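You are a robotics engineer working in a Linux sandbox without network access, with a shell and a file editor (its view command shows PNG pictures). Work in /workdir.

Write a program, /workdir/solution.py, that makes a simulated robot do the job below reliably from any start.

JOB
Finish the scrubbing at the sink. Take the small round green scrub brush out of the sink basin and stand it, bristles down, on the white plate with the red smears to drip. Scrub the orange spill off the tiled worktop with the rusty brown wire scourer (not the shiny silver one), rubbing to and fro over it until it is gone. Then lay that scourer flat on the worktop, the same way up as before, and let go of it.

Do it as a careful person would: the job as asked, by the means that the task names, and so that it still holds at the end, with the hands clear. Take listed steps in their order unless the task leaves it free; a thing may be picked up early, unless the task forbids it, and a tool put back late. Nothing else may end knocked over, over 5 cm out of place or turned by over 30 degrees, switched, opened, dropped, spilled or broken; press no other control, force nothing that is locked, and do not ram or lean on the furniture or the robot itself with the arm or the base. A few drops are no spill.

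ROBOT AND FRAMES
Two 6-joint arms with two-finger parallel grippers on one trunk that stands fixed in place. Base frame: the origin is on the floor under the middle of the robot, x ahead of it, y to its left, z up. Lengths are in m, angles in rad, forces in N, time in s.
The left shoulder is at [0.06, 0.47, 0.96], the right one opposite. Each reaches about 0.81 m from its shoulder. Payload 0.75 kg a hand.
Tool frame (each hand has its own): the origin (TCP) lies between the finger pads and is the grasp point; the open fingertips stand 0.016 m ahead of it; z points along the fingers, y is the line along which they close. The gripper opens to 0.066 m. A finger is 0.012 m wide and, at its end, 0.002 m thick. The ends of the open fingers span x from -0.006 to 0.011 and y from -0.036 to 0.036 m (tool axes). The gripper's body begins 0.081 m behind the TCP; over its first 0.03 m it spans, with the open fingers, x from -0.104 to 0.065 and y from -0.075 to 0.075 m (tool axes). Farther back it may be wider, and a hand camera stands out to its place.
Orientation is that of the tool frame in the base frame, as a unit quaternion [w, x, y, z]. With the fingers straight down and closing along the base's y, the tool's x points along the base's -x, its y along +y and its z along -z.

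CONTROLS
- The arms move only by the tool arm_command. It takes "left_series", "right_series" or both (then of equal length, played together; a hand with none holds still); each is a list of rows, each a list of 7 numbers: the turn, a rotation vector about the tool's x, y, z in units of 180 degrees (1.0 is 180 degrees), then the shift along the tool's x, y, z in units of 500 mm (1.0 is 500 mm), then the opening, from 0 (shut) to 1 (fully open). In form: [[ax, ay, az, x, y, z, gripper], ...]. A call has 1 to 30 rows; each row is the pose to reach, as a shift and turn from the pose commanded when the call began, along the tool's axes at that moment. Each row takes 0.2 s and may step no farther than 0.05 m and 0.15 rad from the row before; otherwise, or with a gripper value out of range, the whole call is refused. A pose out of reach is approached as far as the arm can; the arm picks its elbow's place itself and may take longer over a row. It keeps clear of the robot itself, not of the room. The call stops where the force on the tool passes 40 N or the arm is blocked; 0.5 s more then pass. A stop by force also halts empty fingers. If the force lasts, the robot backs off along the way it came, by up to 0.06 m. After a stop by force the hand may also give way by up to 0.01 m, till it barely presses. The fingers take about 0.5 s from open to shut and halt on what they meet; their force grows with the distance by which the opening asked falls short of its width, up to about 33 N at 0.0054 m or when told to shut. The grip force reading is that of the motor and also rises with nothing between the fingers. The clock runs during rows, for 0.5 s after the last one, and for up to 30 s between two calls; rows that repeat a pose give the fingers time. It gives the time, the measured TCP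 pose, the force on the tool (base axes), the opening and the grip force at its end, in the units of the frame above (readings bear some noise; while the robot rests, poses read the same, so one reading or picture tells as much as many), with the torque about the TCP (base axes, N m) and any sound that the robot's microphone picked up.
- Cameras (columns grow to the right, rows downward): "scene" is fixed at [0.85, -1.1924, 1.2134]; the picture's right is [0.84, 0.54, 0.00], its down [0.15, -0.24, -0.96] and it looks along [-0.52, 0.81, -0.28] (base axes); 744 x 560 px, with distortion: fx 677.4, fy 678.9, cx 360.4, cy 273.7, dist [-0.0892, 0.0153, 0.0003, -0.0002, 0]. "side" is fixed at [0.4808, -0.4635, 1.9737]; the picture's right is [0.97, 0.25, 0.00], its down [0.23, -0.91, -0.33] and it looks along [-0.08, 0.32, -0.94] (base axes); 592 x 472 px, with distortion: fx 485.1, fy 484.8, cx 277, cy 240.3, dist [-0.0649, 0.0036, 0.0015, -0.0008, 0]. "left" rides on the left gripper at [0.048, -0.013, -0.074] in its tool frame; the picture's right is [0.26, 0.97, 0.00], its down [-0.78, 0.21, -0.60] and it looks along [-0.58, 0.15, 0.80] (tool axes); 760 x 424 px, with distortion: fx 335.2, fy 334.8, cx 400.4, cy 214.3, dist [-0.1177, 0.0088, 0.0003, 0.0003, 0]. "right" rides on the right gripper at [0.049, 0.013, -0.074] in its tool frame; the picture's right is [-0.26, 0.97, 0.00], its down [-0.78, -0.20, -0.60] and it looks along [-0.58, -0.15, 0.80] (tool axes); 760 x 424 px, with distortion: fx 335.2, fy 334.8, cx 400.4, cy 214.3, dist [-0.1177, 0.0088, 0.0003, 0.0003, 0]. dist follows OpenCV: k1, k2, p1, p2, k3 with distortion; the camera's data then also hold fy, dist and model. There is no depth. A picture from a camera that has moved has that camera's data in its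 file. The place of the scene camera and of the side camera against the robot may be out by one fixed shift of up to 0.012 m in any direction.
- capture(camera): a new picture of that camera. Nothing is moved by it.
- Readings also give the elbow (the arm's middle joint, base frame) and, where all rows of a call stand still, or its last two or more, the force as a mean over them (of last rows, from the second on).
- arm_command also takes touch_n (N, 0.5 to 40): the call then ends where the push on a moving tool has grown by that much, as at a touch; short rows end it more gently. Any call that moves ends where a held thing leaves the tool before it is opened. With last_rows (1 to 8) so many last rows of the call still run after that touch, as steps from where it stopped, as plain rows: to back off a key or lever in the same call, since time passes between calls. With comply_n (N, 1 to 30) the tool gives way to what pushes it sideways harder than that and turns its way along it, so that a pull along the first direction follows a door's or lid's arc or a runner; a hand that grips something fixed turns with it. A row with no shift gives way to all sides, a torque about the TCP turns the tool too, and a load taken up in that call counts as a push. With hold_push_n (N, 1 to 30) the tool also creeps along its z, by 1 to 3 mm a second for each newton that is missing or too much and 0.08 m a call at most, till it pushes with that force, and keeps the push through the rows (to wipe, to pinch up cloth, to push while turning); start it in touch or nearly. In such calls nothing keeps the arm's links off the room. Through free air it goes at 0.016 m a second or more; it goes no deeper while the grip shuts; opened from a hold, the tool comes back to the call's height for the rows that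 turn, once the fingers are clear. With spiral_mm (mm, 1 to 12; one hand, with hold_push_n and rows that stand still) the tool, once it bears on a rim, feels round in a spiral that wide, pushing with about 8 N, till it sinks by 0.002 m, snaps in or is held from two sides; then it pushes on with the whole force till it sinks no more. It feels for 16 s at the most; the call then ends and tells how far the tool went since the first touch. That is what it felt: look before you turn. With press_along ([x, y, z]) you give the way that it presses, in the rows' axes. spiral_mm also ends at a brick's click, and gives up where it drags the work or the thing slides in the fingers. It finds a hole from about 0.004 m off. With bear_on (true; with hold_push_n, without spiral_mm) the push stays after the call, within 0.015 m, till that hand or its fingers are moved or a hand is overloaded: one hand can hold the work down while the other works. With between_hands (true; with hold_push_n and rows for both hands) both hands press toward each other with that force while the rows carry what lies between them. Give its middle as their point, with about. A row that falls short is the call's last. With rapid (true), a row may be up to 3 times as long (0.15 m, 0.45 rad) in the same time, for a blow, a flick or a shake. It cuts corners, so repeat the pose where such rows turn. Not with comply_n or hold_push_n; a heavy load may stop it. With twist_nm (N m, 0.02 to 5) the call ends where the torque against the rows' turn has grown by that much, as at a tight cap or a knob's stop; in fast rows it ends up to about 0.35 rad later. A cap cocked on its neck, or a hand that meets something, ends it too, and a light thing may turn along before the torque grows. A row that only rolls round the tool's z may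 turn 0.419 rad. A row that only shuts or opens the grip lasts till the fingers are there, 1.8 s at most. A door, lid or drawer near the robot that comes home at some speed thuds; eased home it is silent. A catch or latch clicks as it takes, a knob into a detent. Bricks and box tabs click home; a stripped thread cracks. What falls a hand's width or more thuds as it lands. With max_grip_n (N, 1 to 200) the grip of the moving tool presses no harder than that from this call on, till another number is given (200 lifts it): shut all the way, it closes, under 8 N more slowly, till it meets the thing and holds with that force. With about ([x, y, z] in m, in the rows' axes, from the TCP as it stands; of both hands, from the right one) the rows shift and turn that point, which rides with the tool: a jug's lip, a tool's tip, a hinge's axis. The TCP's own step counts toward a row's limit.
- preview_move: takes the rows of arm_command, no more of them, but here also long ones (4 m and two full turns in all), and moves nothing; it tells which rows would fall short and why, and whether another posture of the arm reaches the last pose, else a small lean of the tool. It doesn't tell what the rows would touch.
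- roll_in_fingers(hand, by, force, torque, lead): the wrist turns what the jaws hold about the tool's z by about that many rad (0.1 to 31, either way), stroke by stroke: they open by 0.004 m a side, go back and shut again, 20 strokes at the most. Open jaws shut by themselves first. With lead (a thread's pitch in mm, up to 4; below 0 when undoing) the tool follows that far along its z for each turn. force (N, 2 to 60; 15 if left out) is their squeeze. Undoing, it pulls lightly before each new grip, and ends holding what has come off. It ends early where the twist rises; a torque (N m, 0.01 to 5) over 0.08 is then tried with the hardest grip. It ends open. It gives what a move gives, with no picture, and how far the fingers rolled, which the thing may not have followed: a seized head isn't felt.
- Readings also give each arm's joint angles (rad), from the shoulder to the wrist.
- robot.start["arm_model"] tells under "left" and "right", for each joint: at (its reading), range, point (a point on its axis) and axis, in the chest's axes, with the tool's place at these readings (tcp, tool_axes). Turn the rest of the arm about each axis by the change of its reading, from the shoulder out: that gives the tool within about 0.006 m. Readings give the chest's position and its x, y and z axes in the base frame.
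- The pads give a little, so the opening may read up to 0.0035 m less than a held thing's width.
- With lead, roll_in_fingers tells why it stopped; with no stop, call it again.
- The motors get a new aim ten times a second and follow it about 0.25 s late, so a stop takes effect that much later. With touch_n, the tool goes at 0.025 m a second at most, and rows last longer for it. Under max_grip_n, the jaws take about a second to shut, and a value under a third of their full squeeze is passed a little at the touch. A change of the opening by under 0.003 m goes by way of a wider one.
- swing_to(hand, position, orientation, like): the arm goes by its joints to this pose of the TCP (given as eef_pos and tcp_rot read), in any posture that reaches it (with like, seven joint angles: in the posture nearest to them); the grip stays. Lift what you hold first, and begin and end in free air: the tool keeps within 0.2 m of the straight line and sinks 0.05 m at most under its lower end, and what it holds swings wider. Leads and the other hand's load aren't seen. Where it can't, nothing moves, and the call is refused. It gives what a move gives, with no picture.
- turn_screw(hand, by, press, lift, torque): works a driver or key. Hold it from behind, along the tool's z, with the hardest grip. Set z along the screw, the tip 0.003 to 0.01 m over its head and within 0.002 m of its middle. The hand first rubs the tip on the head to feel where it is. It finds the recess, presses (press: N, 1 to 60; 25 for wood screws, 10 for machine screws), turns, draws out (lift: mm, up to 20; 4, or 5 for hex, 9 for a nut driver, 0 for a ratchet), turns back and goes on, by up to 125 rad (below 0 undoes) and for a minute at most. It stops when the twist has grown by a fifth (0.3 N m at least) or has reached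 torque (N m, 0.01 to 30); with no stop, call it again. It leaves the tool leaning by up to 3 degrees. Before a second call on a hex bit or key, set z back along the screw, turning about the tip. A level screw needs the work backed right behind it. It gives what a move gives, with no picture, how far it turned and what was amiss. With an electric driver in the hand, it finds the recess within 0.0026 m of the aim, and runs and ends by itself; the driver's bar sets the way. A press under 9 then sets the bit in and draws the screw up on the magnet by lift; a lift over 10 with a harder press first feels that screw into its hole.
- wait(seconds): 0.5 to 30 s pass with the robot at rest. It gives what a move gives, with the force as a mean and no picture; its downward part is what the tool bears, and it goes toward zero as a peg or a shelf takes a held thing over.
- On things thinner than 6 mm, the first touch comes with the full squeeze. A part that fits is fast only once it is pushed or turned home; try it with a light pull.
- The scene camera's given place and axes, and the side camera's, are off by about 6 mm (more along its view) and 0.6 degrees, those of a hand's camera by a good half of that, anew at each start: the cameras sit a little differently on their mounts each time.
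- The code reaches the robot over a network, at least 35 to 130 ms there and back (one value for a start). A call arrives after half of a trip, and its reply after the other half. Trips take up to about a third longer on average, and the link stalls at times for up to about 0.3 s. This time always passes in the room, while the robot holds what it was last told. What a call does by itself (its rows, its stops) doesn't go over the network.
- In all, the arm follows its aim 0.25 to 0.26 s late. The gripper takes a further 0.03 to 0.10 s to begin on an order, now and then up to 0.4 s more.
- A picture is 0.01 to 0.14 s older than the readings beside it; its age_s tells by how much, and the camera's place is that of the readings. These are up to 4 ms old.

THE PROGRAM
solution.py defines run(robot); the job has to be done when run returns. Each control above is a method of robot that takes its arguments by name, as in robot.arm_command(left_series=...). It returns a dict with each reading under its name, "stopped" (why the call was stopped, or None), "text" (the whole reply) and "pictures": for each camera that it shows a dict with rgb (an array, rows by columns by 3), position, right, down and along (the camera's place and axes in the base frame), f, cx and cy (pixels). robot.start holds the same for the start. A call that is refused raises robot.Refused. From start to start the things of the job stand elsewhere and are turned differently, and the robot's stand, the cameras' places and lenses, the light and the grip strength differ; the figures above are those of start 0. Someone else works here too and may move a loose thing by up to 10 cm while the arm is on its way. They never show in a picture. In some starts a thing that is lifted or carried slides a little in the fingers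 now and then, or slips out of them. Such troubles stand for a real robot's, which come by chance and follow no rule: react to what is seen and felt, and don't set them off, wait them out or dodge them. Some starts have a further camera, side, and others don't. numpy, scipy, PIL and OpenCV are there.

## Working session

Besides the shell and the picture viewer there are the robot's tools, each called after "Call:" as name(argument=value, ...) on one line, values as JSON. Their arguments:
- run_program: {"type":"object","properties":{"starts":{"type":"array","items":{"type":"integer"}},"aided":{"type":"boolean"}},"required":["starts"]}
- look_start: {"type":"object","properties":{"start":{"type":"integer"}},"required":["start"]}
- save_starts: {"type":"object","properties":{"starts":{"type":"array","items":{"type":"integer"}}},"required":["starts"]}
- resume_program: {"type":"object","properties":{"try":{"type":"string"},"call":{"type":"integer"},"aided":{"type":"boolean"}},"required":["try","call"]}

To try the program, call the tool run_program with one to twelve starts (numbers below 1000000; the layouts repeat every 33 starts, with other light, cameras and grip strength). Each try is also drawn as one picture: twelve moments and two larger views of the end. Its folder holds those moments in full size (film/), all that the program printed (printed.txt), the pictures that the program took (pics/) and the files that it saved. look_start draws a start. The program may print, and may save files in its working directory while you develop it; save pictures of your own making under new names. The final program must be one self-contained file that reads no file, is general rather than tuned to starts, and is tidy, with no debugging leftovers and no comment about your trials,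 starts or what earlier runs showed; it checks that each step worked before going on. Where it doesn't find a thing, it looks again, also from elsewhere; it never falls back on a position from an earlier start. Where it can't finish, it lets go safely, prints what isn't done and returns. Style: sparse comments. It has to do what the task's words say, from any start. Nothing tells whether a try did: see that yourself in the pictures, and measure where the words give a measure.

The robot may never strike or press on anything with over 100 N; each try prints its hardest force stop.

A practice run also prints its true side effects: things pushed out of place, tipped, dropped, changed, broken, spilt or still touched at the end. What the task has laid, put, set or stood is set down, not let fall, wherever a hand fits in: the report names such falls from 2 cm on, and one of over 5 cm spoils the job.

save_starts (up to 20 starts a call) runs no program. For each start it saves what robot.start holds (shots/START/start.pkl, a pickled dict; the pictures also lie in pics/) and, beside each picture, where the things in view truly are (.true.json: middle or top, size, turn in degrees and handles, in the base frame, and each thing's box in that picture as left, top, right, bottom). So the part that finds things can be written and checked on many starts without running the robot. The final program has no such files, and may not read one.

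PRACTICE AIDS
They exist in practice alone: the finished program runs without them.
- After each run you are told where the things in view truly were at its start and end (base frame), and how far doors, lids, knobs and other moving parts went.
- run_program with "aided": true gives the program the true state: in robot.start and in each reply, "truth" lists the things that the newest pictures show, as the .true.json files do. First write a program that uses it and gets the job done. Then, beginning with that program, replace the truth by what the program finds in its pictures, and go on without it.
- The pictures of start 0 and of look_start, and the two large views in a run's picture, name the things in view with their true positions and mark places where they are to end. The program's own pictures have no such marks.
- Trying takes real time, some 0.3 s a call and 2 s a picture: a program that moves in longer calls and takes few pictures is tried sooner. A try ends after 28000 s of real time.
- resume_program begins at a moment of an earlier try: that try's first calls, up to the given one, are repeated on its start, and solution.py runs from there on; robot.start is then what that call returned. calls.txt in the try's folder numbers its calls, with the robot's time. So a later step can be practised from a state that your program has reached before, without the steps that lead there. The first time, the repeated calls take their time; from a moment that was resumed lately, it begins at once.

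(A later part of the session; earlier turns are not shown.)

```bash
cd /workdir; ls src dev; wc -l src/*; cat src/00_head.py src/10_view.py src/15_blobs.py src/20_arm.py
```

```text
dev:
bf.py
bl.sh
brushcases.pkl
bs.py
build.sh
common.py
core.py
core_old.py
crop.py
dbg.py
ds.pkl
ds.py
ds2.pkl
ds2.py
ds3.py
ds4.pkl
ds4.py
ds5.py
ds6.py
ds7.py
e1.py
e10.py
e11.py
e12.py
e13.py
e14.py
e15.py
e16.py
e17.py
e18.py
e19.py
e2.py
e20.py
e3.py
e4.py
e5.py
e6.py
e7.py
e8.py
e9.py
ed.py
ej.py
fin.py
flake.py
fm_left.png
fm_right.png
gb.pkl
gb.py
grips.py
helpers.py
last.py
lb.sh
lg.sh
lib0.py
lo.sh
lq.sh
lr.sh
ls.sh
ly.py
m1.jpg
m2.jpg
mont.py
mosaic.py
o1.py
o2.py
o3.py
om.py
p.py
pm.py
pn.py
q.py
r1.py
reach.py
ref.png
res.py
setup.py
shape.py
ss.py
t.py
t2h.py
tab.py
tarm.py
tb.py
tb2.py
tbr.py
tbr2.py
tbrush.py
tcov.py
tips.py
tlag.py
tnear.py
tplan.py
tr.py
trel.py
tres.py
tri.py
truecam.py
ts.py
tsc0.py
tsc1.py
tsp.py
tsq.py
tsq2.py
tt.py
tt2.py
twhite.py
tz.py
v.py
ws.py

src:
00_head.py
10_view.py
15_blobs.py
20_arm.py
30_brush.py
31_white.py
32_scourer.py
33_spill.py
40_plan.py
50_kitchen.py
60_brushjob.py
70_scrubjob.py
90_run.py
  113 src/00_head.py
   82 src/10_view.py
   53 src/15_blobs.py
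  326 src/20_arm.py
   61 src/30_brush.py
   73 src/31_white.py
   76 src/32_scourer.py
   54 src/33_spill.py
  179 src/40_plan.py
  109 src/50_kitchen.py
  157 src/60_brushjob.py
  304 src/70_scrubjob.py
   17 src/90_run.py
 1604 total
"""Stand the scrub brush on the plate, scrub the spill away and lay the scourer down."""
import contextlib
import itertools
import re

import cv2
import numpy as np
from scipy.optimize import least_squares
from scipy.spatial import KDTree
from scipy.spatial.transform import Rotation

UP = np.array([0.0, 0.0, 1.0])
FINGERS_DOWN = np.diag([-1.0, 1.0, -1.0])

# The robot.
UPPER_ARM, FOREARM, HAND = 0.306, 0.3, 0.2
WRIST_REACH, LOWEST_ELBOW = 0.59, 0.045
SHOULDER_DRAG = 0.026
FULL_OPENING = 0.066
OPEN, HERDING, HOLDING, PINNING, DRAGGING, SHUT = 1.0, 0.75, 0.52, 0.33, 0.15, 0.0
FINGERTIP = 0.016
PAD = np.array([0.003, 0.0, 0.0])
TIP = np.array([0.004, 0.0, FINGERTIP])
EYE = np.array([0.0485, -0.013, -0.074])
TIP_CORNERS = np.array([[0.009, -0.0338, FINGERTIP], [0.009, 0.0338, FINGERTIP]])
HAND_SPHERES = np.array(
    [[x, y, -0.096, 0.016] for x in (-0.02, 0.02) for y in (-0.06, 0.0, 0.06)]
    + [[0.0, -0.045, -0.06, 0.022], [0.0, 0.045, -0.06, 0.022], [0.05, 0.0, -0.08, 0.018],
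       [-0.082, 0.0, -0.112, 0.03], [0.0, 0.0, -0.14, 0.03], [0.0, 0.0, -0.2, 0.028]])

CARRY_Z = 0.985
ROAM_Z = 1.02
STOP_TILT, GRIP_TILT, ASIDE_TILT = 0.95, -0.3, -0.45
STEEP_VIEW, SLANTED_VIEW = -0.1, 0.55
STOP_GAP = 0.055
HERDING_LEAD = 0.036
GRIP_LEVEL = 0.0055
PLATE_GAP = 0.024
LEAST_SQUEEZE = 5.0
EDGE_MARGIN = 0.028

# The furniture's sizes; those of the sink count from its near left corner.
WORKTOP_Z = 0.903
RIM_Z = 0.915
BASIN_Z = 0.696
BASIN_MIDDLE = np.array([0.24, -0.33])
BASIN_HALF = np.array([0.193, 0.28])
SPOUT = np.array([0.268, -0.335, 1.155])
LEDGE = np.array([0.034, -0.038])
BESIDE_SINK = np.array([0.015, 0.05])
FRONT_EDGE = -0.14
FRONT_STEP = np.array([-0.05, 0.095])

# The things' sizes; outlines are (height, radius).
BRUSH_HALF = np.array([0.0325, 0.029])
BRUSH_HEIGHT, BRUSH_GRIP_HEIGHT = 0.054, 0.028
BRUSH_CAP = [(0.031, 0.985), (0.034, 0.98), (0.038, 0.95), (0.042, 0.895), (0.049, 0.765), (0.0525, 0.62), (0.054, 0.2)]
BRUSH_BAND = [(0.02, 1.0), (0.0308, 1.0)]
PLATE_RADIUS = 0.0993
PLATE_HEIGHT = 0.02
WELL_Z = WORKTOP_Z + 0.005
SCOURER_RADIUS, DENTED_RADIUS = 0.037, 0.033
SCOURER_Z = WORKTOP_Z + 0.0175
SPECK = 0.006 ** 2


class Failed(Exception):
    """A step could not be done."""


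def turn(vector):
    return Rotation.from_rotvec(vector).as_matrix()


def turn_of(matrix):
    return Rotation.from_matrix(matrix).as_rotvec()


def attitude(yaw, tilt=0.0, lean=0.0):
    """Tool axes: fingers down, tilted forward about the closing line, which itself slopes by lean."""
    angles = np.stack(np.broadcast_arrays(yaw, lean, np.negative(tilt)), -1)
    return Rotation.from_euler('ZXY', angles.reshape(-1, 3)).as_matrix().reshape(angles.shape + (3,)) @ FINGERS_DOWN


def at_height(point, z):
    return np.array([point[0], point[1], z])


def unit(vector):
    return vector / np.maximum(np.linalg.norm(vector, axis=-1, keepdims=True), 1e-9)


def heading(angle):
    return np.stack([np.cos(angle), np.sin(angle)], -1)


def level(angle):
    return np.stack([np.cos(angle), np.sin(angle), np.zeros_like(angle)], -1)


def apart(a, b):
    return np.linalg.norm(np.asarray(a)[..., :2] - np.asarray(b)[..., :2], axis=-1)


def box_distance(points, middle, half, radius):
    """Signed distance from a rounded rectangle, negative inside."""
    beyond = np.abs(points[..., :2] - middle) - half + radius
    return np.linalg.norm(np.maximum(beyond, 0), axis=-1) + np.minimum(beyond.max(-1), 0) - radius


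def lathe(outline, count=48):
    ring = heading(np.linspace(0, 2 * np.pi, count, endpoint=False))
    return np.concatenate([np.c_[ring * radius, np.full(count, z)] for z, radius in outline])
class View:
    """A picture with its camera."""

    def __init__(self, picture):
        self.rgb = np.ascontiguousarray(picture['rgb'])
        self.position = np.array(picture['position'], float)
        self.axes = np.array([picture['right'], picture['down'], picture['along']], float)
        self.focal = np.array([picture['f'], picture.get('fy', picture['f'])], float)
        self.centre = np.array([picture['cx'], picture['cy']], float)
        self.dist = np.array(picture.get('dist', np.zeros(5)), float)
        self.hidden = np.ones(self.rgb.shape[:2], bool)
        self.hidden[1:-1, 1:-1] = False
        # The camera may truly be turned about the pivot by some slack (rad).
        self.pivot, self.slack = self.position, 0.015

    def local(self, points):
        return (np.asarray(points, float) - self.position) @ self.axes.T

    def project(self, points):
        local = self.local(points)
        x, y = np.moveaxis(local[..., :2] / np.maximum(local[..., 2:], 1e-6), -1, 0)
        k1, k2, p1, p2, k3 = self.dist
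        r2 = x * x + y * y
        gain = 1 + r2 * (k1 + r2 * (k2 + r2 * k3))
        bent = np.stack([x * gain + 2 * p1 * x * y + p2 * (r2 + 2 * x * x),
                         y * gain + 2 * p2 * x * y + p1 * (r2 + 2 * y * y)], -1)
        return np.where(r2[..., None] < 3.6, bent * self.focal + self.centre, -1e4)

    def straighten(self, pixels):
        matrix = np.array([[self.focal[0], 0, self.centre[0]], [0, self.focal[1], self.centre[1]], [0, 0, 1]])
        pixels = np.asarray(pixels, float).reshape(-1, 1, 2)
        return cv2.undistortPointsIter(pixels, matrix, self.dist, None, None, (3, 30, 1e-6))[:, 0]

    def rays(self, pixels):
        flat = self.straighten(pixels)
        return unit(np.c_[flat, np.ones(len(flat))] @ self.axes)

    def on_plane(self, pixels, z):
        rays = self.rays(pixels)
        return self.position + rays * ((z - self.position[2]) / np.minimum(rays[:, 2:], -1e-3))

    def sample(self, image, points):
        """The image's values at a grid of points."""
        pixels = self.project(points).astype(np.float32)
        return cv2.remap(image.astype(np.float32), pixels[..., 0], pixels[..., 1], cv2.INTER_LINEAR)

    def behind(self, centres, radii):
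        """The part of the picture that these spheres hide."""
        mask = np.zeros(self.hidden.shape, np.uint8)
        for pixel, depth, radius in zip(self.project(centres), self.local(centres)[:, 2], radii):
            if depth > 0.05:
                cv2.circle(mask, pixel.astype(int).tolist(), int(self.focal[0] * radius / depth), 1, -1)
        return mask > 0

    def correct(self, rotation):
        self.axes = self.axes @ turn(rotation).T
        self.position = self.pivot + turn(rotation) @ (self.position - self.pivot)

    def square_up(self):
        """Correct the camera's turn by the room's edges, which run along the base's axes; None if too few."""
        grey = cv2.GaussianBlur(cv2.cvtColor(self.rgb, cv2.COLOR_RGB2GRAY), (0, 0), 0.8)
        lines = cv2.createLineSegmentDetector(scale=0.7, quant=1.2).detect(grey)[0]
        ends = np.zeros((0, 2, 2)) if lines is None else lines.reshape(-1, 2, 2)
        lengths = np.linalg.norm(ends[:, 0] - ends[:, 1], axis=1)
        columns, rows = np.clip(ends.mean(1), 0, np.subtract(grey.shape[::-1], 1)).astype(int).T
        usable = (lengths > 18) & ~morph(self.hidden, cv2.MORPH_DILATE, 10)[rows, columns]
        if usable.sum() < 12:
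            return None
        normals, lengths = unit(np.cross(self.rays(ends[usable, 0]), self.rays(ends[usable, 1]))), lengths[usable]

        def misfit(rotation):
            return np.abs(normals @ np.swapaxes(turn(rotation), -1, -2)).min(-1) / (0.006 + 0.5 / lengths)

        trials = np.array(list(itertools.product(np.linspace(-3, 3, 13) * self.slack, repeat=3)))
        support = np.exp(-0.5 * misfit(trials) ** 2) @ lengths / 40 - 0.5 * ((trials / self.slack) ** 2).sum(1)
        if support.max() < 8:
            return None
        rotation = least_squares(lambda x: np.r_[1.5 * np.tanh(misfit(x) / 1.5), x / self.slack],
                                 trials[np.argmax(support)]).x
        self.correct(rotation)
        return rotation

def disc(radius):
    size = 2 * max(int(round(radius)), 1) + 1
    return cv2.getStructuringElement(cv2.MORPH_ELLIPSE, (size, size))


def morph(mask, operation, radius):
    return cv2.morphologyEx(mask.astype(np.uint8), operation, disc(radius)) > 0


def blur(image, sigma):
    return cv2.GaussianBlur(image.astype(np.float32), (0, 0), sigma)


def blobs(mask, least_area, most=12):
    """The mask's connected parts, largest first."""
    _, labels, stats, _ = cv2.connectedComponentsWithStats(mask.astype(np.uint8))
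    order = 1 + np.argsort(-stats[1:, cv2.CC_STAT_AREA])[:most]
    return [labels == label for label in order if stats[label, cv2.CC_STAT_AREA] >= least_area]


def outline_of(blob):
    return max(cv2.findContours(blob.astype(np.uint8), cv2.RETR_EXTERNAL, cv2.CHAIN_APPROX_NONE)[0], key=len)[:, 0]


class Silhouette:
    """The part of a blob's edge that is in plain sight, to be compared in pixels with a model's points."""

    NORMALS = heading(np.linspace(0, 2 * np.pi, 144, endpoint=False))

    def __init__(self, view, blob):
        self.view = view
        free = ~morph(view.hidden, cv2.MORPH_DILATE, 5)
        edge = outline_of(morph(blob, cv2.MORPH_CLOSE, min(0.1 * np.sqrt(blob.sum()), 15)))
        hull = cv2.convexHull(edge)[:, 0]
        extents = view.straighten(hull) @ self.NORMALS.T * view.focal[0]
        self.seen = free[hull[:, 1], hull[:, 0]][extents.argmax(0)]
        self.extents = extents.max(0) + 0.5
        self.edge = edge[free[edge[:, 1], edge[:, 0]]][::len(edge) // 48 + 1]
        self.spans = view.straighten(np.r_[self.edge, hull])[:len(self.edge)] @ self.NORMALS.T * view.focal[0]
        self.ray = unit(np.r_[2 * self.extents @ self.NORMALS / len(self.NORMALS), view.focal[0]] @ view.axes)
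        self.half_angle = np.arccos(np.clip(view.rays(hull) @ view.rays(hull).T, -1, 1)).max() / 2
        self.noise = 0.8 + 0.015 * self.half_angle * view.focal[0]

    def extents_of(self, points):
        local = self.view.local(points)
        return (local[:, :2] / np.maximum(local[:, 2:], 1e-3) @ self.NORMALS.T).max(0) * self.view.focal[0]

    def hull_misfit(self, points):
        return (self.extents_of(points) - self.extents)[self.seen][::3] / self.noise

    def beyond(self, points):
        """How far each point of the edge lies outside the model's hull."""
        return (self.spans - self.extents_of(points)).max(1) / self.noise
def find_tip_corners(view, position, axes):
    """Pixels of the open fingertips' corners, or None where they don't stand out."""
    bright = cv2.GaussianBlur(view.rgb.max(-1).astype(np.float32), (0, 0), 0.7)
    corners, half, zoom = [], 36, 3
    for corner in TIP_CORNERS:
        u, v = view.project(position + axes @ (corner - [0.005, 0, 0])).astype(int) - half
        patch = cv2.resize(bright[v:v + 2 * half, u:u + 2 * half], None, fx=zoom, fy=zoom,
                           interpolation=cv2.INTER_CUBIC)
        dark, light = np.percentile(patch, [3, 70])
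        fingers = blobs(patch < dark + 0.4 * (light - dark), 100)
        if light < 1.6 * dark + 15 or not fingers:
            return None
        pixels = (cv2.convexHull(outline_of(fingers[0]))[:, 0] + 0.5) / zoom - 0.5 + [u, v]
        rays = view.rays(pixels) @ axes
        eye = (view.position - position) @ axes
        points = eye + rays * (FINGERTIP - eye[2]) / rays[:, 2:]
        pixel = pixels[np.argmax(points[:, 0] - 0.6 * np.sign(corner[1]) * points[:, 1])]
        if np.abs(pixel - [u + half, v + half]).max() > half - 2:
            return None
        corners.append(pixel)
    return np.array(corners)


def camera_shift(view, position, axes):
    """How far a hand's camera sits from its given place (tool axes), told by the fingertips."""
    corners = find_tip_corners(view, position, axes)
    if corners is None:
        return None
    fit = least_squares(lambda shift: np.r_[
        (view.project(position + (TIP_CORNERS - shift) @ axes.T) - corners).ravel(), shift / 0.004],
        np.zeros(3), x_scale=0.001)
    return fit.x if fit.cost < 12 else None


def finger_mask(view, position, axes, width):
    """The part of a hand camera's picture that the fingers cover."""
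    mask = np.zeros(view.hidden.shape, np.uint8)
    tip = np.array([[0.009, 0.0008, 0.016], [0.009, 0.003, 0.016], [-0.001, 0.003, 0.016], [-0.001, 0.0008, 0.016]])
    root = np.array([[0.019, 0.003, -0.05], [0.027, 0.036, -0.05], [-0.02, 0.036, -0.05], [-0.02, 0.003, -0.05]])
    finger = np.concatenate([tip + (root - tip) * along for along in np.linspace(0, 1.4, 29)])
    for sign in (-1, 1):
        points = (finger + [0, width / 2, 0]) * [1, sign, 1]
        pixels = view.project(position + points @ axes.T)
        cv2.fillConvexPoly(mask, cv2.convexHull(pixels[pixels[:, 0] > -1e3].astype(np.int32)), 1)
    return mask > 0


class Arm:
    """One arm, moved by poses in the base frame."""

    def __init__(self, robot, side):
        self.robot, self.side, self.other = robot, side, None
        self.outward = 1 if side == 'left' else -1
        self.shoulder = np.array(robot.start['arm_model'][side]['point'][1]) + robot.start['chest position']
        self.eye = EYE * [1, self.outward, 1]
        self.opening, self.wedged = OPEN, False
        self.camera_shifts, self.skews = [], []
        self.adopt(robot.start)
        self.calibrate(View(robot.start['pictures'][side]))

    def adopt(self, reading):
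        """At the start and after a stop of either arm, the measured pose is the commanded one."""
        self.reading = reading
        self.aim, self.commanded_axes, self.lift = self.position, self.read_axes, 0.0

    @property
    def position(self):
        return np.array(self.reading[self.side + '_eef_pos'])

    @property
    def read_axes(self):
        return Rotation.from_quat(np.roll(self.reading[self.side + '_tcp_rot'], -1)).as_matrix()

    @property
    def axes(self):
        return turn(self.skew(self.position)) @ self.read_axes

    @property
    def aim_axes(self):
        return turn(self.skew(self.aim)) @ self.commanded_axes

    @property
    def width(self):
        return self.reading[self.side + '_grip_width']

    @property
    def squeeze(self):
        return self.reading[self.side + '_finger_force']

    @property
    def has_lost_hold(self):
        return self.width < 0.045 if self.opening == SHUT else self.opening == HOLDING and self.squeeze < LEAST_SQUEEZE

    def bearing(self, point):
        return np.arctan2(point[1] - self.shoulder[1], point[0] - self.shoulder[0])

    def swivel(self, position, axes):
        """The hand's yaw, counted from the arm's own plane."""
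        return np.angle((axes[..., 1, 1] - 1j * axes[..., 0, 1]) / np.exp(1j * self.bearing(position)))

    def skew(self, position):
        """The hand's true turn against its readings, which stays the same in the arm's own plane."""
        roll, pitch, yaw = np.median(self.skews, axis=0) if self.skews else np.zeros(3)
        across = unit(np.cross(UP, position - self.shoulder))
        return roll * np.cross(across, UP) + pitch * across + yaw * UP

    def posture(self, position, axes):
        """Elbow, wrist and whether the pose is well within reach; also for arrays of poses."""
        fingers = unit(axes[..., 2] - np.cross(self.skew(position), axes[..., 2]))
        wrist = position - HAND * fingers
        span = wrist - self.shoulder
        length = np.linalg.norm(span, axis=-1, keepdims=True)
        across = unit(np.cross(UP, span))
        along = (length ** 2 + UPPER_ARM ** 2 - FOREARM ** 2) / (2 * length)
        rise = np.sqrt(np.maximum(UPPER_ARM ** 2 - along ** 2, 0))
        elbow = self.shoulder + (along * span + rise * np.cross(span, across)) / length
        forearm = unit(wrist - elbow)
        bend = np.arccos(np.clip((forearm * fingers).sum(-1), -1, 1))
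        hinge = unit(np.cross(forearm, fingers))
        reached = ((length[..., 0] < WRIST_REACH) & (apart(wrist, self.shoulder) > 0.14)
                   & (elbow[..., 2] > self.shoulder[2] + LOWEST_ELBOW) & (bend > 0.2) & (bend < 2.1)
                   & ((hinge * across).sum(-1) > -0.1) & ((hinge * axes[..., 1]).sum(-1) > -0.8))
        return elbow, wrist, reached

    def reaches(self, position, axes):
        return self.posture(position, axes)[2]

    def upright(self, position, yaw):
        """Tool axes with the fingers as nearly straight down as the reach allows."""
        hinge = np.cross(np.r_[heading(self.bearing(position)), 0], UP)
        axes = turn(hinge * np.arange(0, 0.6, 0.015)[:, None]) @ attitude(yaw)
        reached = self.reaches(position, axes)
        return axes[np.argmax(reached) if reached.any() else -1]

    def clearance(self, position, axes, distance):
        """Least gap between the hand or forearm and the room, whose distance function is given."""
        elbow, wrist, _ = self.posture(position, axes)
        hand = position[..., None, :] + np.einsum('...ij,kj->...ki', axes, HAND_SPHERES[:, :3])
        along = np.linspace(0.05, 1, 14)
        forearm = wrist[..., None, :] + (elbow - wrist)[..., None, :] * along[:, None]
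        return np.minimum((distance(hand) - HAND_SPHERES[:, 3]).min(-1),
                          (distance(forearm) - np.where(along < 0.4, 0.025, 0.017)).min(-1))

    def look(self):
        return self.calibrate(View(self.robot.capture(camera=self.side)['pictures'][self.side]))

    def calibrate(self, view):
        position, axes = self.position, self.read_axes
        wide_open = self.width > FULL_OPENING - 0.0008
        shift = camera_shift(view, position, axes) if wide_open and len(self.camera_shifts) < 7 else None
        if shift is not None:
            self.camera_shifts.append(shift)
        if self.camera_shifts:
            view.position += axes @ np.median(self.camera_shifts, axis=0)
        view.hidden |= finger_mask(view, position, axes, self.width)
        view.pivot, view.slack = position, 0.018 if len(self.skews) > 2 else 0.04
        skew = self.skew(position)
        view.correct(skew)
        rotation = view.square_up() if wide_open and position[2] > CARRY_Z else None
        if rotation is not None:
            self.skews.append((skew + rotation) @ turn(UP * self.bearing(position)))
        view.slack = 0.018
        return view

    def cover(self, view, position, axes):
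        """The part of another camera's picture that this arm and what it holds may hide."""
        elbow, wrist, _ = self.posture(position, axes)
        centres = np.r_[position + HAND_SPHERES[:, :3] @ axes.T, np.linspace(wrist, elbow, 12),
                        [position - 0.035 * axes[:, 2], position + 0.01 * axes[:, 0]]]
        return view.behind(centres, np.r_[HAND_SPHERES[:, 3] + 0.012, np.full(12, 0.03), 0.045, 0.05])

    def lifted(self, position, axes, lift):
        swing = turn(lift * unit(np.cross(position - self.shoulder, UP)))
        return self.shoulder + swing @ (position - self.shoulder), swing @ axes

    def lifts(self, poses):
        """By what angle to lead the shoulder, which drags while it rises."""
        positions, frames = map(np.array, zip((self.aim, self.aim_axes), *poses))
        elbows = self.posture(positions, frames)[0] - self.shoulder
        slopes = np.arctan2(elbows[:, 2], (elbows * level(self.bearing(positions.T))).sum(1))
        lifts = [self.lift]
        for rise in np.diff(slopes):
            lifts.append(np.clip(lifts[-1] + 2 * rise, 0, SHOULDER_DRAG))
        return lifts[1:]

    def play(self, poses, then=None):
        """One row for each pose, then maybe a new opening. Returns why it ended early, or None."""
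        lifts = self.lifts(poses)
        poses = [(position, turn(-self.skew(position)) @ axes) for position, axes in poses]
        origin, frame = self.lifted(self.aim, self.commanded_axes, self.lift)
        orders = [self.lifted(*pose, lift) for pose, lift in zip(poses, lifts)]
        rows = [np.r_[turn_of(frame.T @ axes) / np.pi, (position - origin) @ frame / 0.5, self.opening].tolist()
                for position, axes in orders]
        if then is not None:
            self.opening = rows[-1][-1] = then
        try:
            self.reading = self.other.reading = self.robot.arm_command(**{self.side + '_series': rows})
        except self.robot.Refused as refusal:
            raise Failed(f'a move of the {self.side} arm was refused: {refusal}') from refusal
        why = self.reading['stopped'] or ('out of reach' if 'out of reach' in self.reading['text'] else None)
        if why is None:
            (self.aim, self.commanded_axes), self.lift = poses[-1], lifts[-1]
            return None
        if self.reading['stopped']:
            self.other.adopt(self.reading)
        else:
            self.stay()
        self.adopt(self.reading)
        return why

    def stay(self):
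        """Make the measured pose the commanded one, which isn't known after a row has fallen short."""
        position, orientation, angles = (
            self.reading[f'{self.side}_{name}'] for name in ('eef_pos', 'tcp_rot', 'joint angles'))
        with contextlib.suppress(self.robot.Refused):
            self.reading = self.robot.swing_to(hand=self.side, position=position, orientation=orientation, like=angles)

    def poses(self, waypoints, step):
        """Straight lines from the aim through (position, axes) waypoints, kept within the arm's length."""
        poses, start, start_axes = [], self.aim, self.aim_axes
        for position, axes in waypoints:
            rotation = turn_of(axes @ start_axes.T)
            count = int(np.ceil(max(np.linalg.norm(position - start) / step, np.linalg.norm(rotation) / 0.11) - 1e-6))
            for share in np.linspace(0, 1, count + 1)[1:]:
                between, between_axes = start + (position - start) * share, turn(rotation * share) @ start_axes
                span = self.posture(between, between_axes)[1] - self.shoulder
                poses.append((between - unit(span) * max(np.linalg.norm(span) - 0.6, 0), between_axes))
            start, start_axes = position, axes
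        return poses or [(start, start_axes)]

    def through(self, waypoints, step=0.03, then=None):
        """Returns why it ended early, or None. A soft thing may be told lost while it is still held."""
        poses, why = self.poses(waypoints, step), None
        for _ in range(20):
            why = self.play(poses[:30], then if len(poses) <= 30 else None)
            if why is None and len(poses) > 30:
                poses = poses[30:]
            elif why and 'left the tool' in why and self.opening != SHUT and (then or not self.has_lost_hold):
                poses = self.poses(poses[int(re.search(r'\d+', why)[0]) - 1:] or poses[-1:], step)
            else:
                break
        return why

    def move(self, position, axes=None, **options):
        return self.through([(position, self.aim_axes if axes is None else axes)], **options)

    def shift(self, offset, **options):
        return self.move(self.aim + offset, **options)

    def jaws(self, opening):
        return self.move(self.aim, then=opening)

    def settle(self, position, axes, tolerance=0.0015):
        """Bring the measured pose, which the soft joints leave off the aim, to the one asked."""
        for _ in range(3):
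            error = position - self.position
            if np.linalg.norm(error) < tolerance:
                break
            lead = np.clip(self.aim + error - position, [-0.02, -0.02, -0.011], 0.03)
            why = self.move(position + lead, axes @ self.axes.T @ self.aim_axes, step=0.015)
            if why:
                return why
        return None

    def travel(self, position, axes, room, height):
        """Up to the height, across and down; drawn in or straightened where the room or the reach needs it."""
        def above(point, frame):
            frames = frame, attitude(self.bearing(point) + self.swivel(point, frame), 0.1)
            return [(at_height(point[:2] - inward * heading(self.bearing(point)), max(point[2], height)), frame)
                    for frame in frames for inward in (0, 0.04, 0.08, 0.12)]

        def route(first, last):
            yaws = [self.bearing(point) + self.swivel(point, frame) for point, frame in (first, last)]
            unwind = [((first[0] + last[0]) / 2, attitude(np.mean(yaws)))] if np.ptp(yaws) > 2.4 else []
            return [first, *unwind, last, (position, axes)]

        def cost(first, last):
            places, frames = map(np.array, zip(*self.poses(route(first, last), 0.02)))
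            gap = np.minimum(self.clearance(places, frames, room), room(places) - 0.02)
            turning = np.linalg.norm(first[1] - self.aim_axes) + np.linalg.norm(last[1] - axes)
            return ((0.2 + (np.maximum(0.035 - gap, 0) / 0.01) ** 2 + 1.0 * ~self.reaches(places, frames)).sum()
                    + 2 * (turning > 0.01))

        for step in (0.03 if self.opening == OPEN else 0.018, 0.012):
            firsts, lasts = above(self.aim, self.aim_axes), above(position, axes)
            last = min(lasts, key=lambda last: cost(firsts[0], last))
            first = min(firsts, key=lambda first: cost(first, last))
            last = min(lasts, key=lambda last: cost(first, last))
            why = self.through(route(first, last), step)
            if why is None or np.linalg.norm(self.position - position) < 0.02:
                return
            if 'left the tool' in why:
                raise Failed(f'the {self.side} hand lost what it held')
        raise Failed(f'the {self.side} arm stopped on its way: {why}')

    def viewpoint(self, point, distance, room, lowest, slant, best_tilt):
        """A pose from which the camera sees the point between the fingers, slant off their line."""
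        swivel, tilt, scale = (values.ravel() for values in np.meshgrid(
            np.arange(-1.5, 1.51, 0.15), np.arange(-0.6, 0.81, 0.1), np.arange(0.7, 2.01, 0.1)))
        axes = attitude(self.bearing(point) + swivel, tilt)
        sight = axes @ np.r_[-np.sin(slant) * unit(self.eye[:2]), np.cos(slant)]
        position = point - sight * distance * scale[:, None] - axes @ self.eye
        gap = self.clearance(position, axes, room)
        over_rim = point - sight * max(RIM_Z - point[2], 0) / -np.minimum(sight[:, 2:], -0.1)
        if point[2] < WORKTOP_Z - 0.05:
            gap = np.minimum(gap, room(over_rim) + 0.01)
        cost = (swivel ** 2 + ((tilt - best_tilt) / 0.6) ** 2 + (np.log(scale) / 0.3) ** 2
                + (np.maximum(0.05 - gap, 0) / 0.01) ** 2)
        cost[~self.reaches(position, axes) | (position[:, 2] < lowest)] = np.inf
        best = np.argmin(cost)
        if cost[best] > 20:
            raise Failed(f'the {self.side} hand has no view of the place')
        return position[best], axes[best]

    def touch_down(self, expected):
        """Lower the hand till it no longer follows; True if that is near the expected height of the TCP."""
        missed = 0.0
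        while (height := self.position[2]) > expected - 0.02:
            step = np.clip(0.5 * (height - expected), 0.004, 0.02)
            why = self.shift(-step * UP, step=0.005)
            sunk = height - self.position[2]
            missed = 0.0 if sunk > 0.6 * step else missed + step - sunk
            near = self.position[2] < expected + 0.012
            if why or missed > (0.006 if near else 0.025) or (near and self.reading[self.side + '_force'][2] > 18):
                return near
        return False
```

```bash
cd /workdir; cat src/31_white.py src/32_scourer.py src/33_spill.py
```

```text
def grid(middle, half, cell, z):
    """Points of a level square."""
    steps = np.arange(-half, half + cell / 2, cell)
    x, y = np.meshgrid(middle[0] + steps, middle[1] + steps, indexing='ij')
    return np.stack([x, y, np.full_like(x, z)], -1)


def logs(view):
    return np.log(blur(view.rgb, 0.8) + 8)


class WhiteEdge:
    """The level outline of a white thing, as points with outward normals."""

    def __init__(self, points, normals, z, inner, reach, possible):
        self.points, self.normals = np.c_[points, np.full(len(points), z)], np.c_[normals, np.zeros(len(points))]
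        self.inner = np.c_[inner, np.full(len(inner), z)]
        self.reach, self.possible = reach, possible

    def search(self, view, whiteness, guess):
        """The place near the guess where the outline best parts white from darker."""
        band = 0.013
        places = grid(guess, self.reach, 0.008, 0).reshape(-1, 1, 3)
        within = view.sample(whiteness, places + self.points - band * self.normals)
        without = view.sample(whiteness, places + self.points + band * self.normals)
        inner = view.sample(whiteness, places + self.inner)
        steps = np.where((within > 0) & (without > 0), np.clip((within - without) / 0.12 - 0.3, -1, 1), 0)
        dark = np.where(inner > 0, np.clip((np.nanpercentile(whiteness, 98) - inner - 0.15) / 0.3, 0, 1), 0)
        return places[np.argmax(steps.mean(1) - dark.mean(1) + self.possible(places[:, 0])), 0]

    def locate(self, view, guess):
        """Its place (x, y) and the share of its outline that was seen there."""
        offsets = np.linspace(-0.024, 0.024, 49)
        whiteness = logs(view).min(-1)
        whiteness[morph(view.hidden, cv2.MORPH_DILATE, 4)] = np.nan
        for blob in green_blobs(view):
            whiteness[morph(blob, cv2.MORPH_DILATE, min(0.3 * np.sqrt(blob.sum()), 25))] = np.nan
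        state, share = np.r_[self.search(view, whiteness, guess)[:2], np.zeros(4)], 0.0

        def apparent(state):
            true = self.points + [state[0], state[1], state[2]]
            return view.pivot + (true - view.pivot) @ turn(state[3:]).T

        for spread in (0.02, 0.01, 0.005):
            points = apparent(state)
            profile = view.sample(whiteness, points[:, None] + self.normals[:, None] * offsets[:, None])
            profile[profile < 2] = np.nan
            drop = np.nan_to_num(profile[:, :-4] - profile[:, 4:])
            pick = np.argmax(np.sqrt(np.maximum(drop, 0)) * np.exp(-0.5 * (offsets[2:-2] / spread) ** 2), axis=1)
            seen = drop[np.arange(len(pick)), pick] > 0.06
            if seen.sum() < 8:
                return state[:2], 0.0
            edge = points + self.normals * offsets[2:-2][pick, None]
            fit = least_squares(lambda s: np.r_[((apparent(s) - edge) * self.normals).sum(1)[seen] / 0.002,
                                                s[2] / 0.003, s[3:] / view.slack * 1.5],
                                state, loss='cauchy', f_scale=1.5, x_scale=0.01)
            state, share = fit.x, (np.abs(fit.fun[:-4]) < 1.5).sum() / len(points)
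        return state[:2], share


def plate_edge(sink, reach=0.16):
    ring = heading(np.linspace(0, 2 * np.pi, 60, endpoint=False))
    return WhiteEdge(ring * PLATE_RADIUS, ring, WORKTOP_Z + PLATE_HEIGHT, np.r_[ring[::4] * 0.075, ring[::8] * 0.04],
                     reach, lambda places: sink.margin(places) > 0.03)


def sink_edge():
    radius = 0.03
    run, arc = np.arange(radius, 0.3, 0.01)[:, None], heading(np.linspace(np.pi / 2, np.pi, 8))
    points = np.r_[run * [1, 0], arc * radius + [radius, -radius], run * [0, -1]]
    normals = np.r_[np.tile([0, 1], (len(run), 1)), arc, np.tile([-1, 0], (len(run), 1))]
    return WhiteEdge(points, normals, RIM_Z - 0.004, (points - 0.025 * normals)[::3],
                     0.33, lambda places: places[:, 0] > 0.2)
def ring_mean(values, weights, inner, outer):
    """Weighted mean over a ring round each cell, and the share of the ring that has weight."""
    steps = np.arange(-int(outer), int(outer) + 1)
    radius = np.hypot(*np.meshgrid(steps, steps))
    kernel = ((radius >= inner) & (radius <= outer)).astype(np.float32)
    total, share = (cv2.filter2D(np.float32(image), -1, kernel / kernel.sum(), borderType=cv2.BORDER_CONSTANT)
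                    for image in (values * weights, weights))
    return total / np.maximum(share, 0.05), share


def tangle(shade):
    """How much a picture varies in all directions at once, which an edge doesn't."""
    down, right = np.gradient(blur(shade, 0.7))
    a, b, c = (blur(product, 2.2) for product in (right * right, right * down, down * down))
    return np.sqrt(np.maximum((a + c) / 2 - np.hypot((a - c) / 2, b), 0))


class Wire:
    """Where a picture shows darkish, wiry, rust-coloured discs of the scourer's size."""

    CELL = 0.003

    def __init__(self, view, points):
        colour, shade = logs(view), np.log(view.rgb.mean(-1) + 25)
        self.grain = np.clip(tangle(shade) / 0.0105 - 0.7, 0, 1)
        self.clear = ~morph(view.hidden, cv2.MORPH_DILATE, 4)
        seen = view.sample(self.clear, points) > 0.99
        shade, grain, redness = (
            view.sample(image, points) for image in (shade, self.grain, colour[..., 0] - colour[..., 2]))
        (dark, share), (wiry, _), (rust, _) = (
            ring_mean(layer, seen, 0.012 / self.CELL, 0.033 / self.CELL) for layer in (shade, grain, redness))
        (glow, around), (rough, _) = (
            ring_mean(layer, seen, 0.046 / self.CELL, 0.06 / self.CELL) for layer in (np.exp(2 * shade), grain))
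        contrast = np.log(np.maximum(glow, 1)) / 2 - dark
        self.score = ((wiry - 0.7 * rough) * np.clip((rust - 0.07) / 0.12, 0, 1) * np.clip(0.4 + 2 * contrast, 0, 1)
                      * (share > 0.6) * (around > 0.3))


def find_scourer(view, guess, reach, z=SCOURER_Z, least=0.45):
    """Its middle, seen lying flat from above, or None."""
    points = grid(guess, reach + 0.05, Wire.CELL, z)
    wire = Wire(view, points)
    score = wire.score * (apart(points, guess) < reach)
    if score.max() < least:
        return None
    return centre_scourer(view, np.where(wire.clear, wire.grain, np.nan), points[score == score.max()][0])


def sight_scourer(view, guess):
    """The guess, moved sideways to where a low camera sees the scourer, or None."""
    sight = unit(guess - view.position)
    across = unit(np.cross(UP, sight))
    upward = np.cross(sight, across) * np.hypot(sight[2], 0.5 * np.hypot(*sight[:2]))
    offsets = grid([0, 0], 0.1, Wire.CELL, 0)
    score = Wire(view, guess + offsets @ [across, upward, sight]).score * (np.abs(offsets).max(-1) < 0.05)
    if score.max() < 0.3:
        return None
    return guess + across * offsets[score > 0.9 * score.max(), 0].mean()


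def centre_scourer(view, wire, middle):
    """Refine its middle from where the wire ends along each spoke."""
    spokes, radii = heading(np.linspace(0, 2 * np.pi, 60, endpoint=False)), np.arange(0.026, 0.056, 0.0005)
    for _ in range(2):
        profile = view.sample(wire + 1, middle + np.c_[spokes, np.zeros(60)][:, None] * radii[:, None]) - 1
        blind = ~(profile >= 0)
        ends = np.cumsum(np.where(blind, 0, profile - 0.5), axis=1).argmax(1)
        usable = ~(blind & (radii < radii[ends, None] + 0.003)).any(1)
        if usable.sum() < 25:
            break
        slant = (middle - view.position)[:2] / (view.position - middle)[2]
        expected = np.hypot(SCOURER_RADIUS, 0.02 * (spokes @ slant))
        fit = least_squares(lambda s: np.r_[(expected + s[2] + spokes @ s[:2] - radii[ends])[usable], s[2]],
                            np.zeros(3), loss='cauchy', f_scale=0.0015)
        middle = middle + [fit.x[0], fit.x[1], 0]
    return middle
def yellow_map(view, points):
    """How yellow the worktop is at a grid of points, and where that was seen."""
    colour = logs(view)
    yellow = view.sample(colour[..., 1] - colour[..., 2], points)
    red = view.sample(colour[..., 0] - colour[..., 1], points)
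    seen = view.sample(~morph(view.hidden, cv2.MORPH_DILATE, 4), points) > 0.99
    return np.where(seen, np.minimum(blur(yellow, 0.7), 3 * red), 0), seen


class Spill:
    """The broadest patch of orange on the worktop near the plate."""

    CELL = 0.002

    def __init__(self, view, plate):
        self.first_plate = plate
        self.points = grid(plate, 0.3, self.CELL, WORKTOP_Z)
        yellow, seen = yellow_map(view, self.points)
        body = cv2.erode(cv2.medianBlur(yellow, 5), disc(0.018 / self.CELL), borderValue=0)
        peak = np.unravel_index(np.argmax(body), body.shape)
        distance = apart(self.points, self.points[peak])
        self.surround = (distance > 0.09) & (distance < 0.16)
        yellow -= np.median(np.r_[0, yellow[seen & self.surround]])
        self.contrast = np.median(yellow[distance < 0.018])
        wet = morph(yellow > 0.5 * self.contrast, cv2.MORPH_OPEN, 1)
        self.dirty = self.ever_dirty = next((blob for blob in blobs(wet, 1) if blob[peak]), distance < 0.018)
        self.middle = self.cells.mean(0)
        self.found = self.contrast > 0.08
        self.whole = seen[self.near(self.dirty, 0.006)].all()

    @property
    def cells(self):
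        return self.points[self.dirty][:, :2]

    @property
    def gone(self):
        return self.dirty.sum() * self.CELL ** 2 < SPECK

    def near(self, mask, distance):
        return morph(mask, cv2.MORPH_DILATE, distance / self.CELL)

    def gap(self, plate):
        return apart(self.cells, plate).min(initial=1) - PLATE_RADIUS

    def review(self, view, plate):
        """Update what is in sight, which is returned; the spill may have been thinned or pushed aside."""
        yellow, seen = yellow_map(view, self.points)
        yellow -= np.median(np.r_[0, yellow[seen & self.surround]])
        pale, strong = (morph(yellow > share * self.contrast, cv2.MORPH_OPEN, 1) for share in (0.3, 0.48))
        seen &= apart(self.points, plate) > PLATE_RADIUS
        wet = (pale & self.near(self.dirty, 0.01)) | (strong & self.near(self.ever_dirty, 0.025))
        self.dirty = np.where(seen, wet, self.dirty)
        self.ever_dirty = self.ever_dirty | self.dirty
        return seen
```

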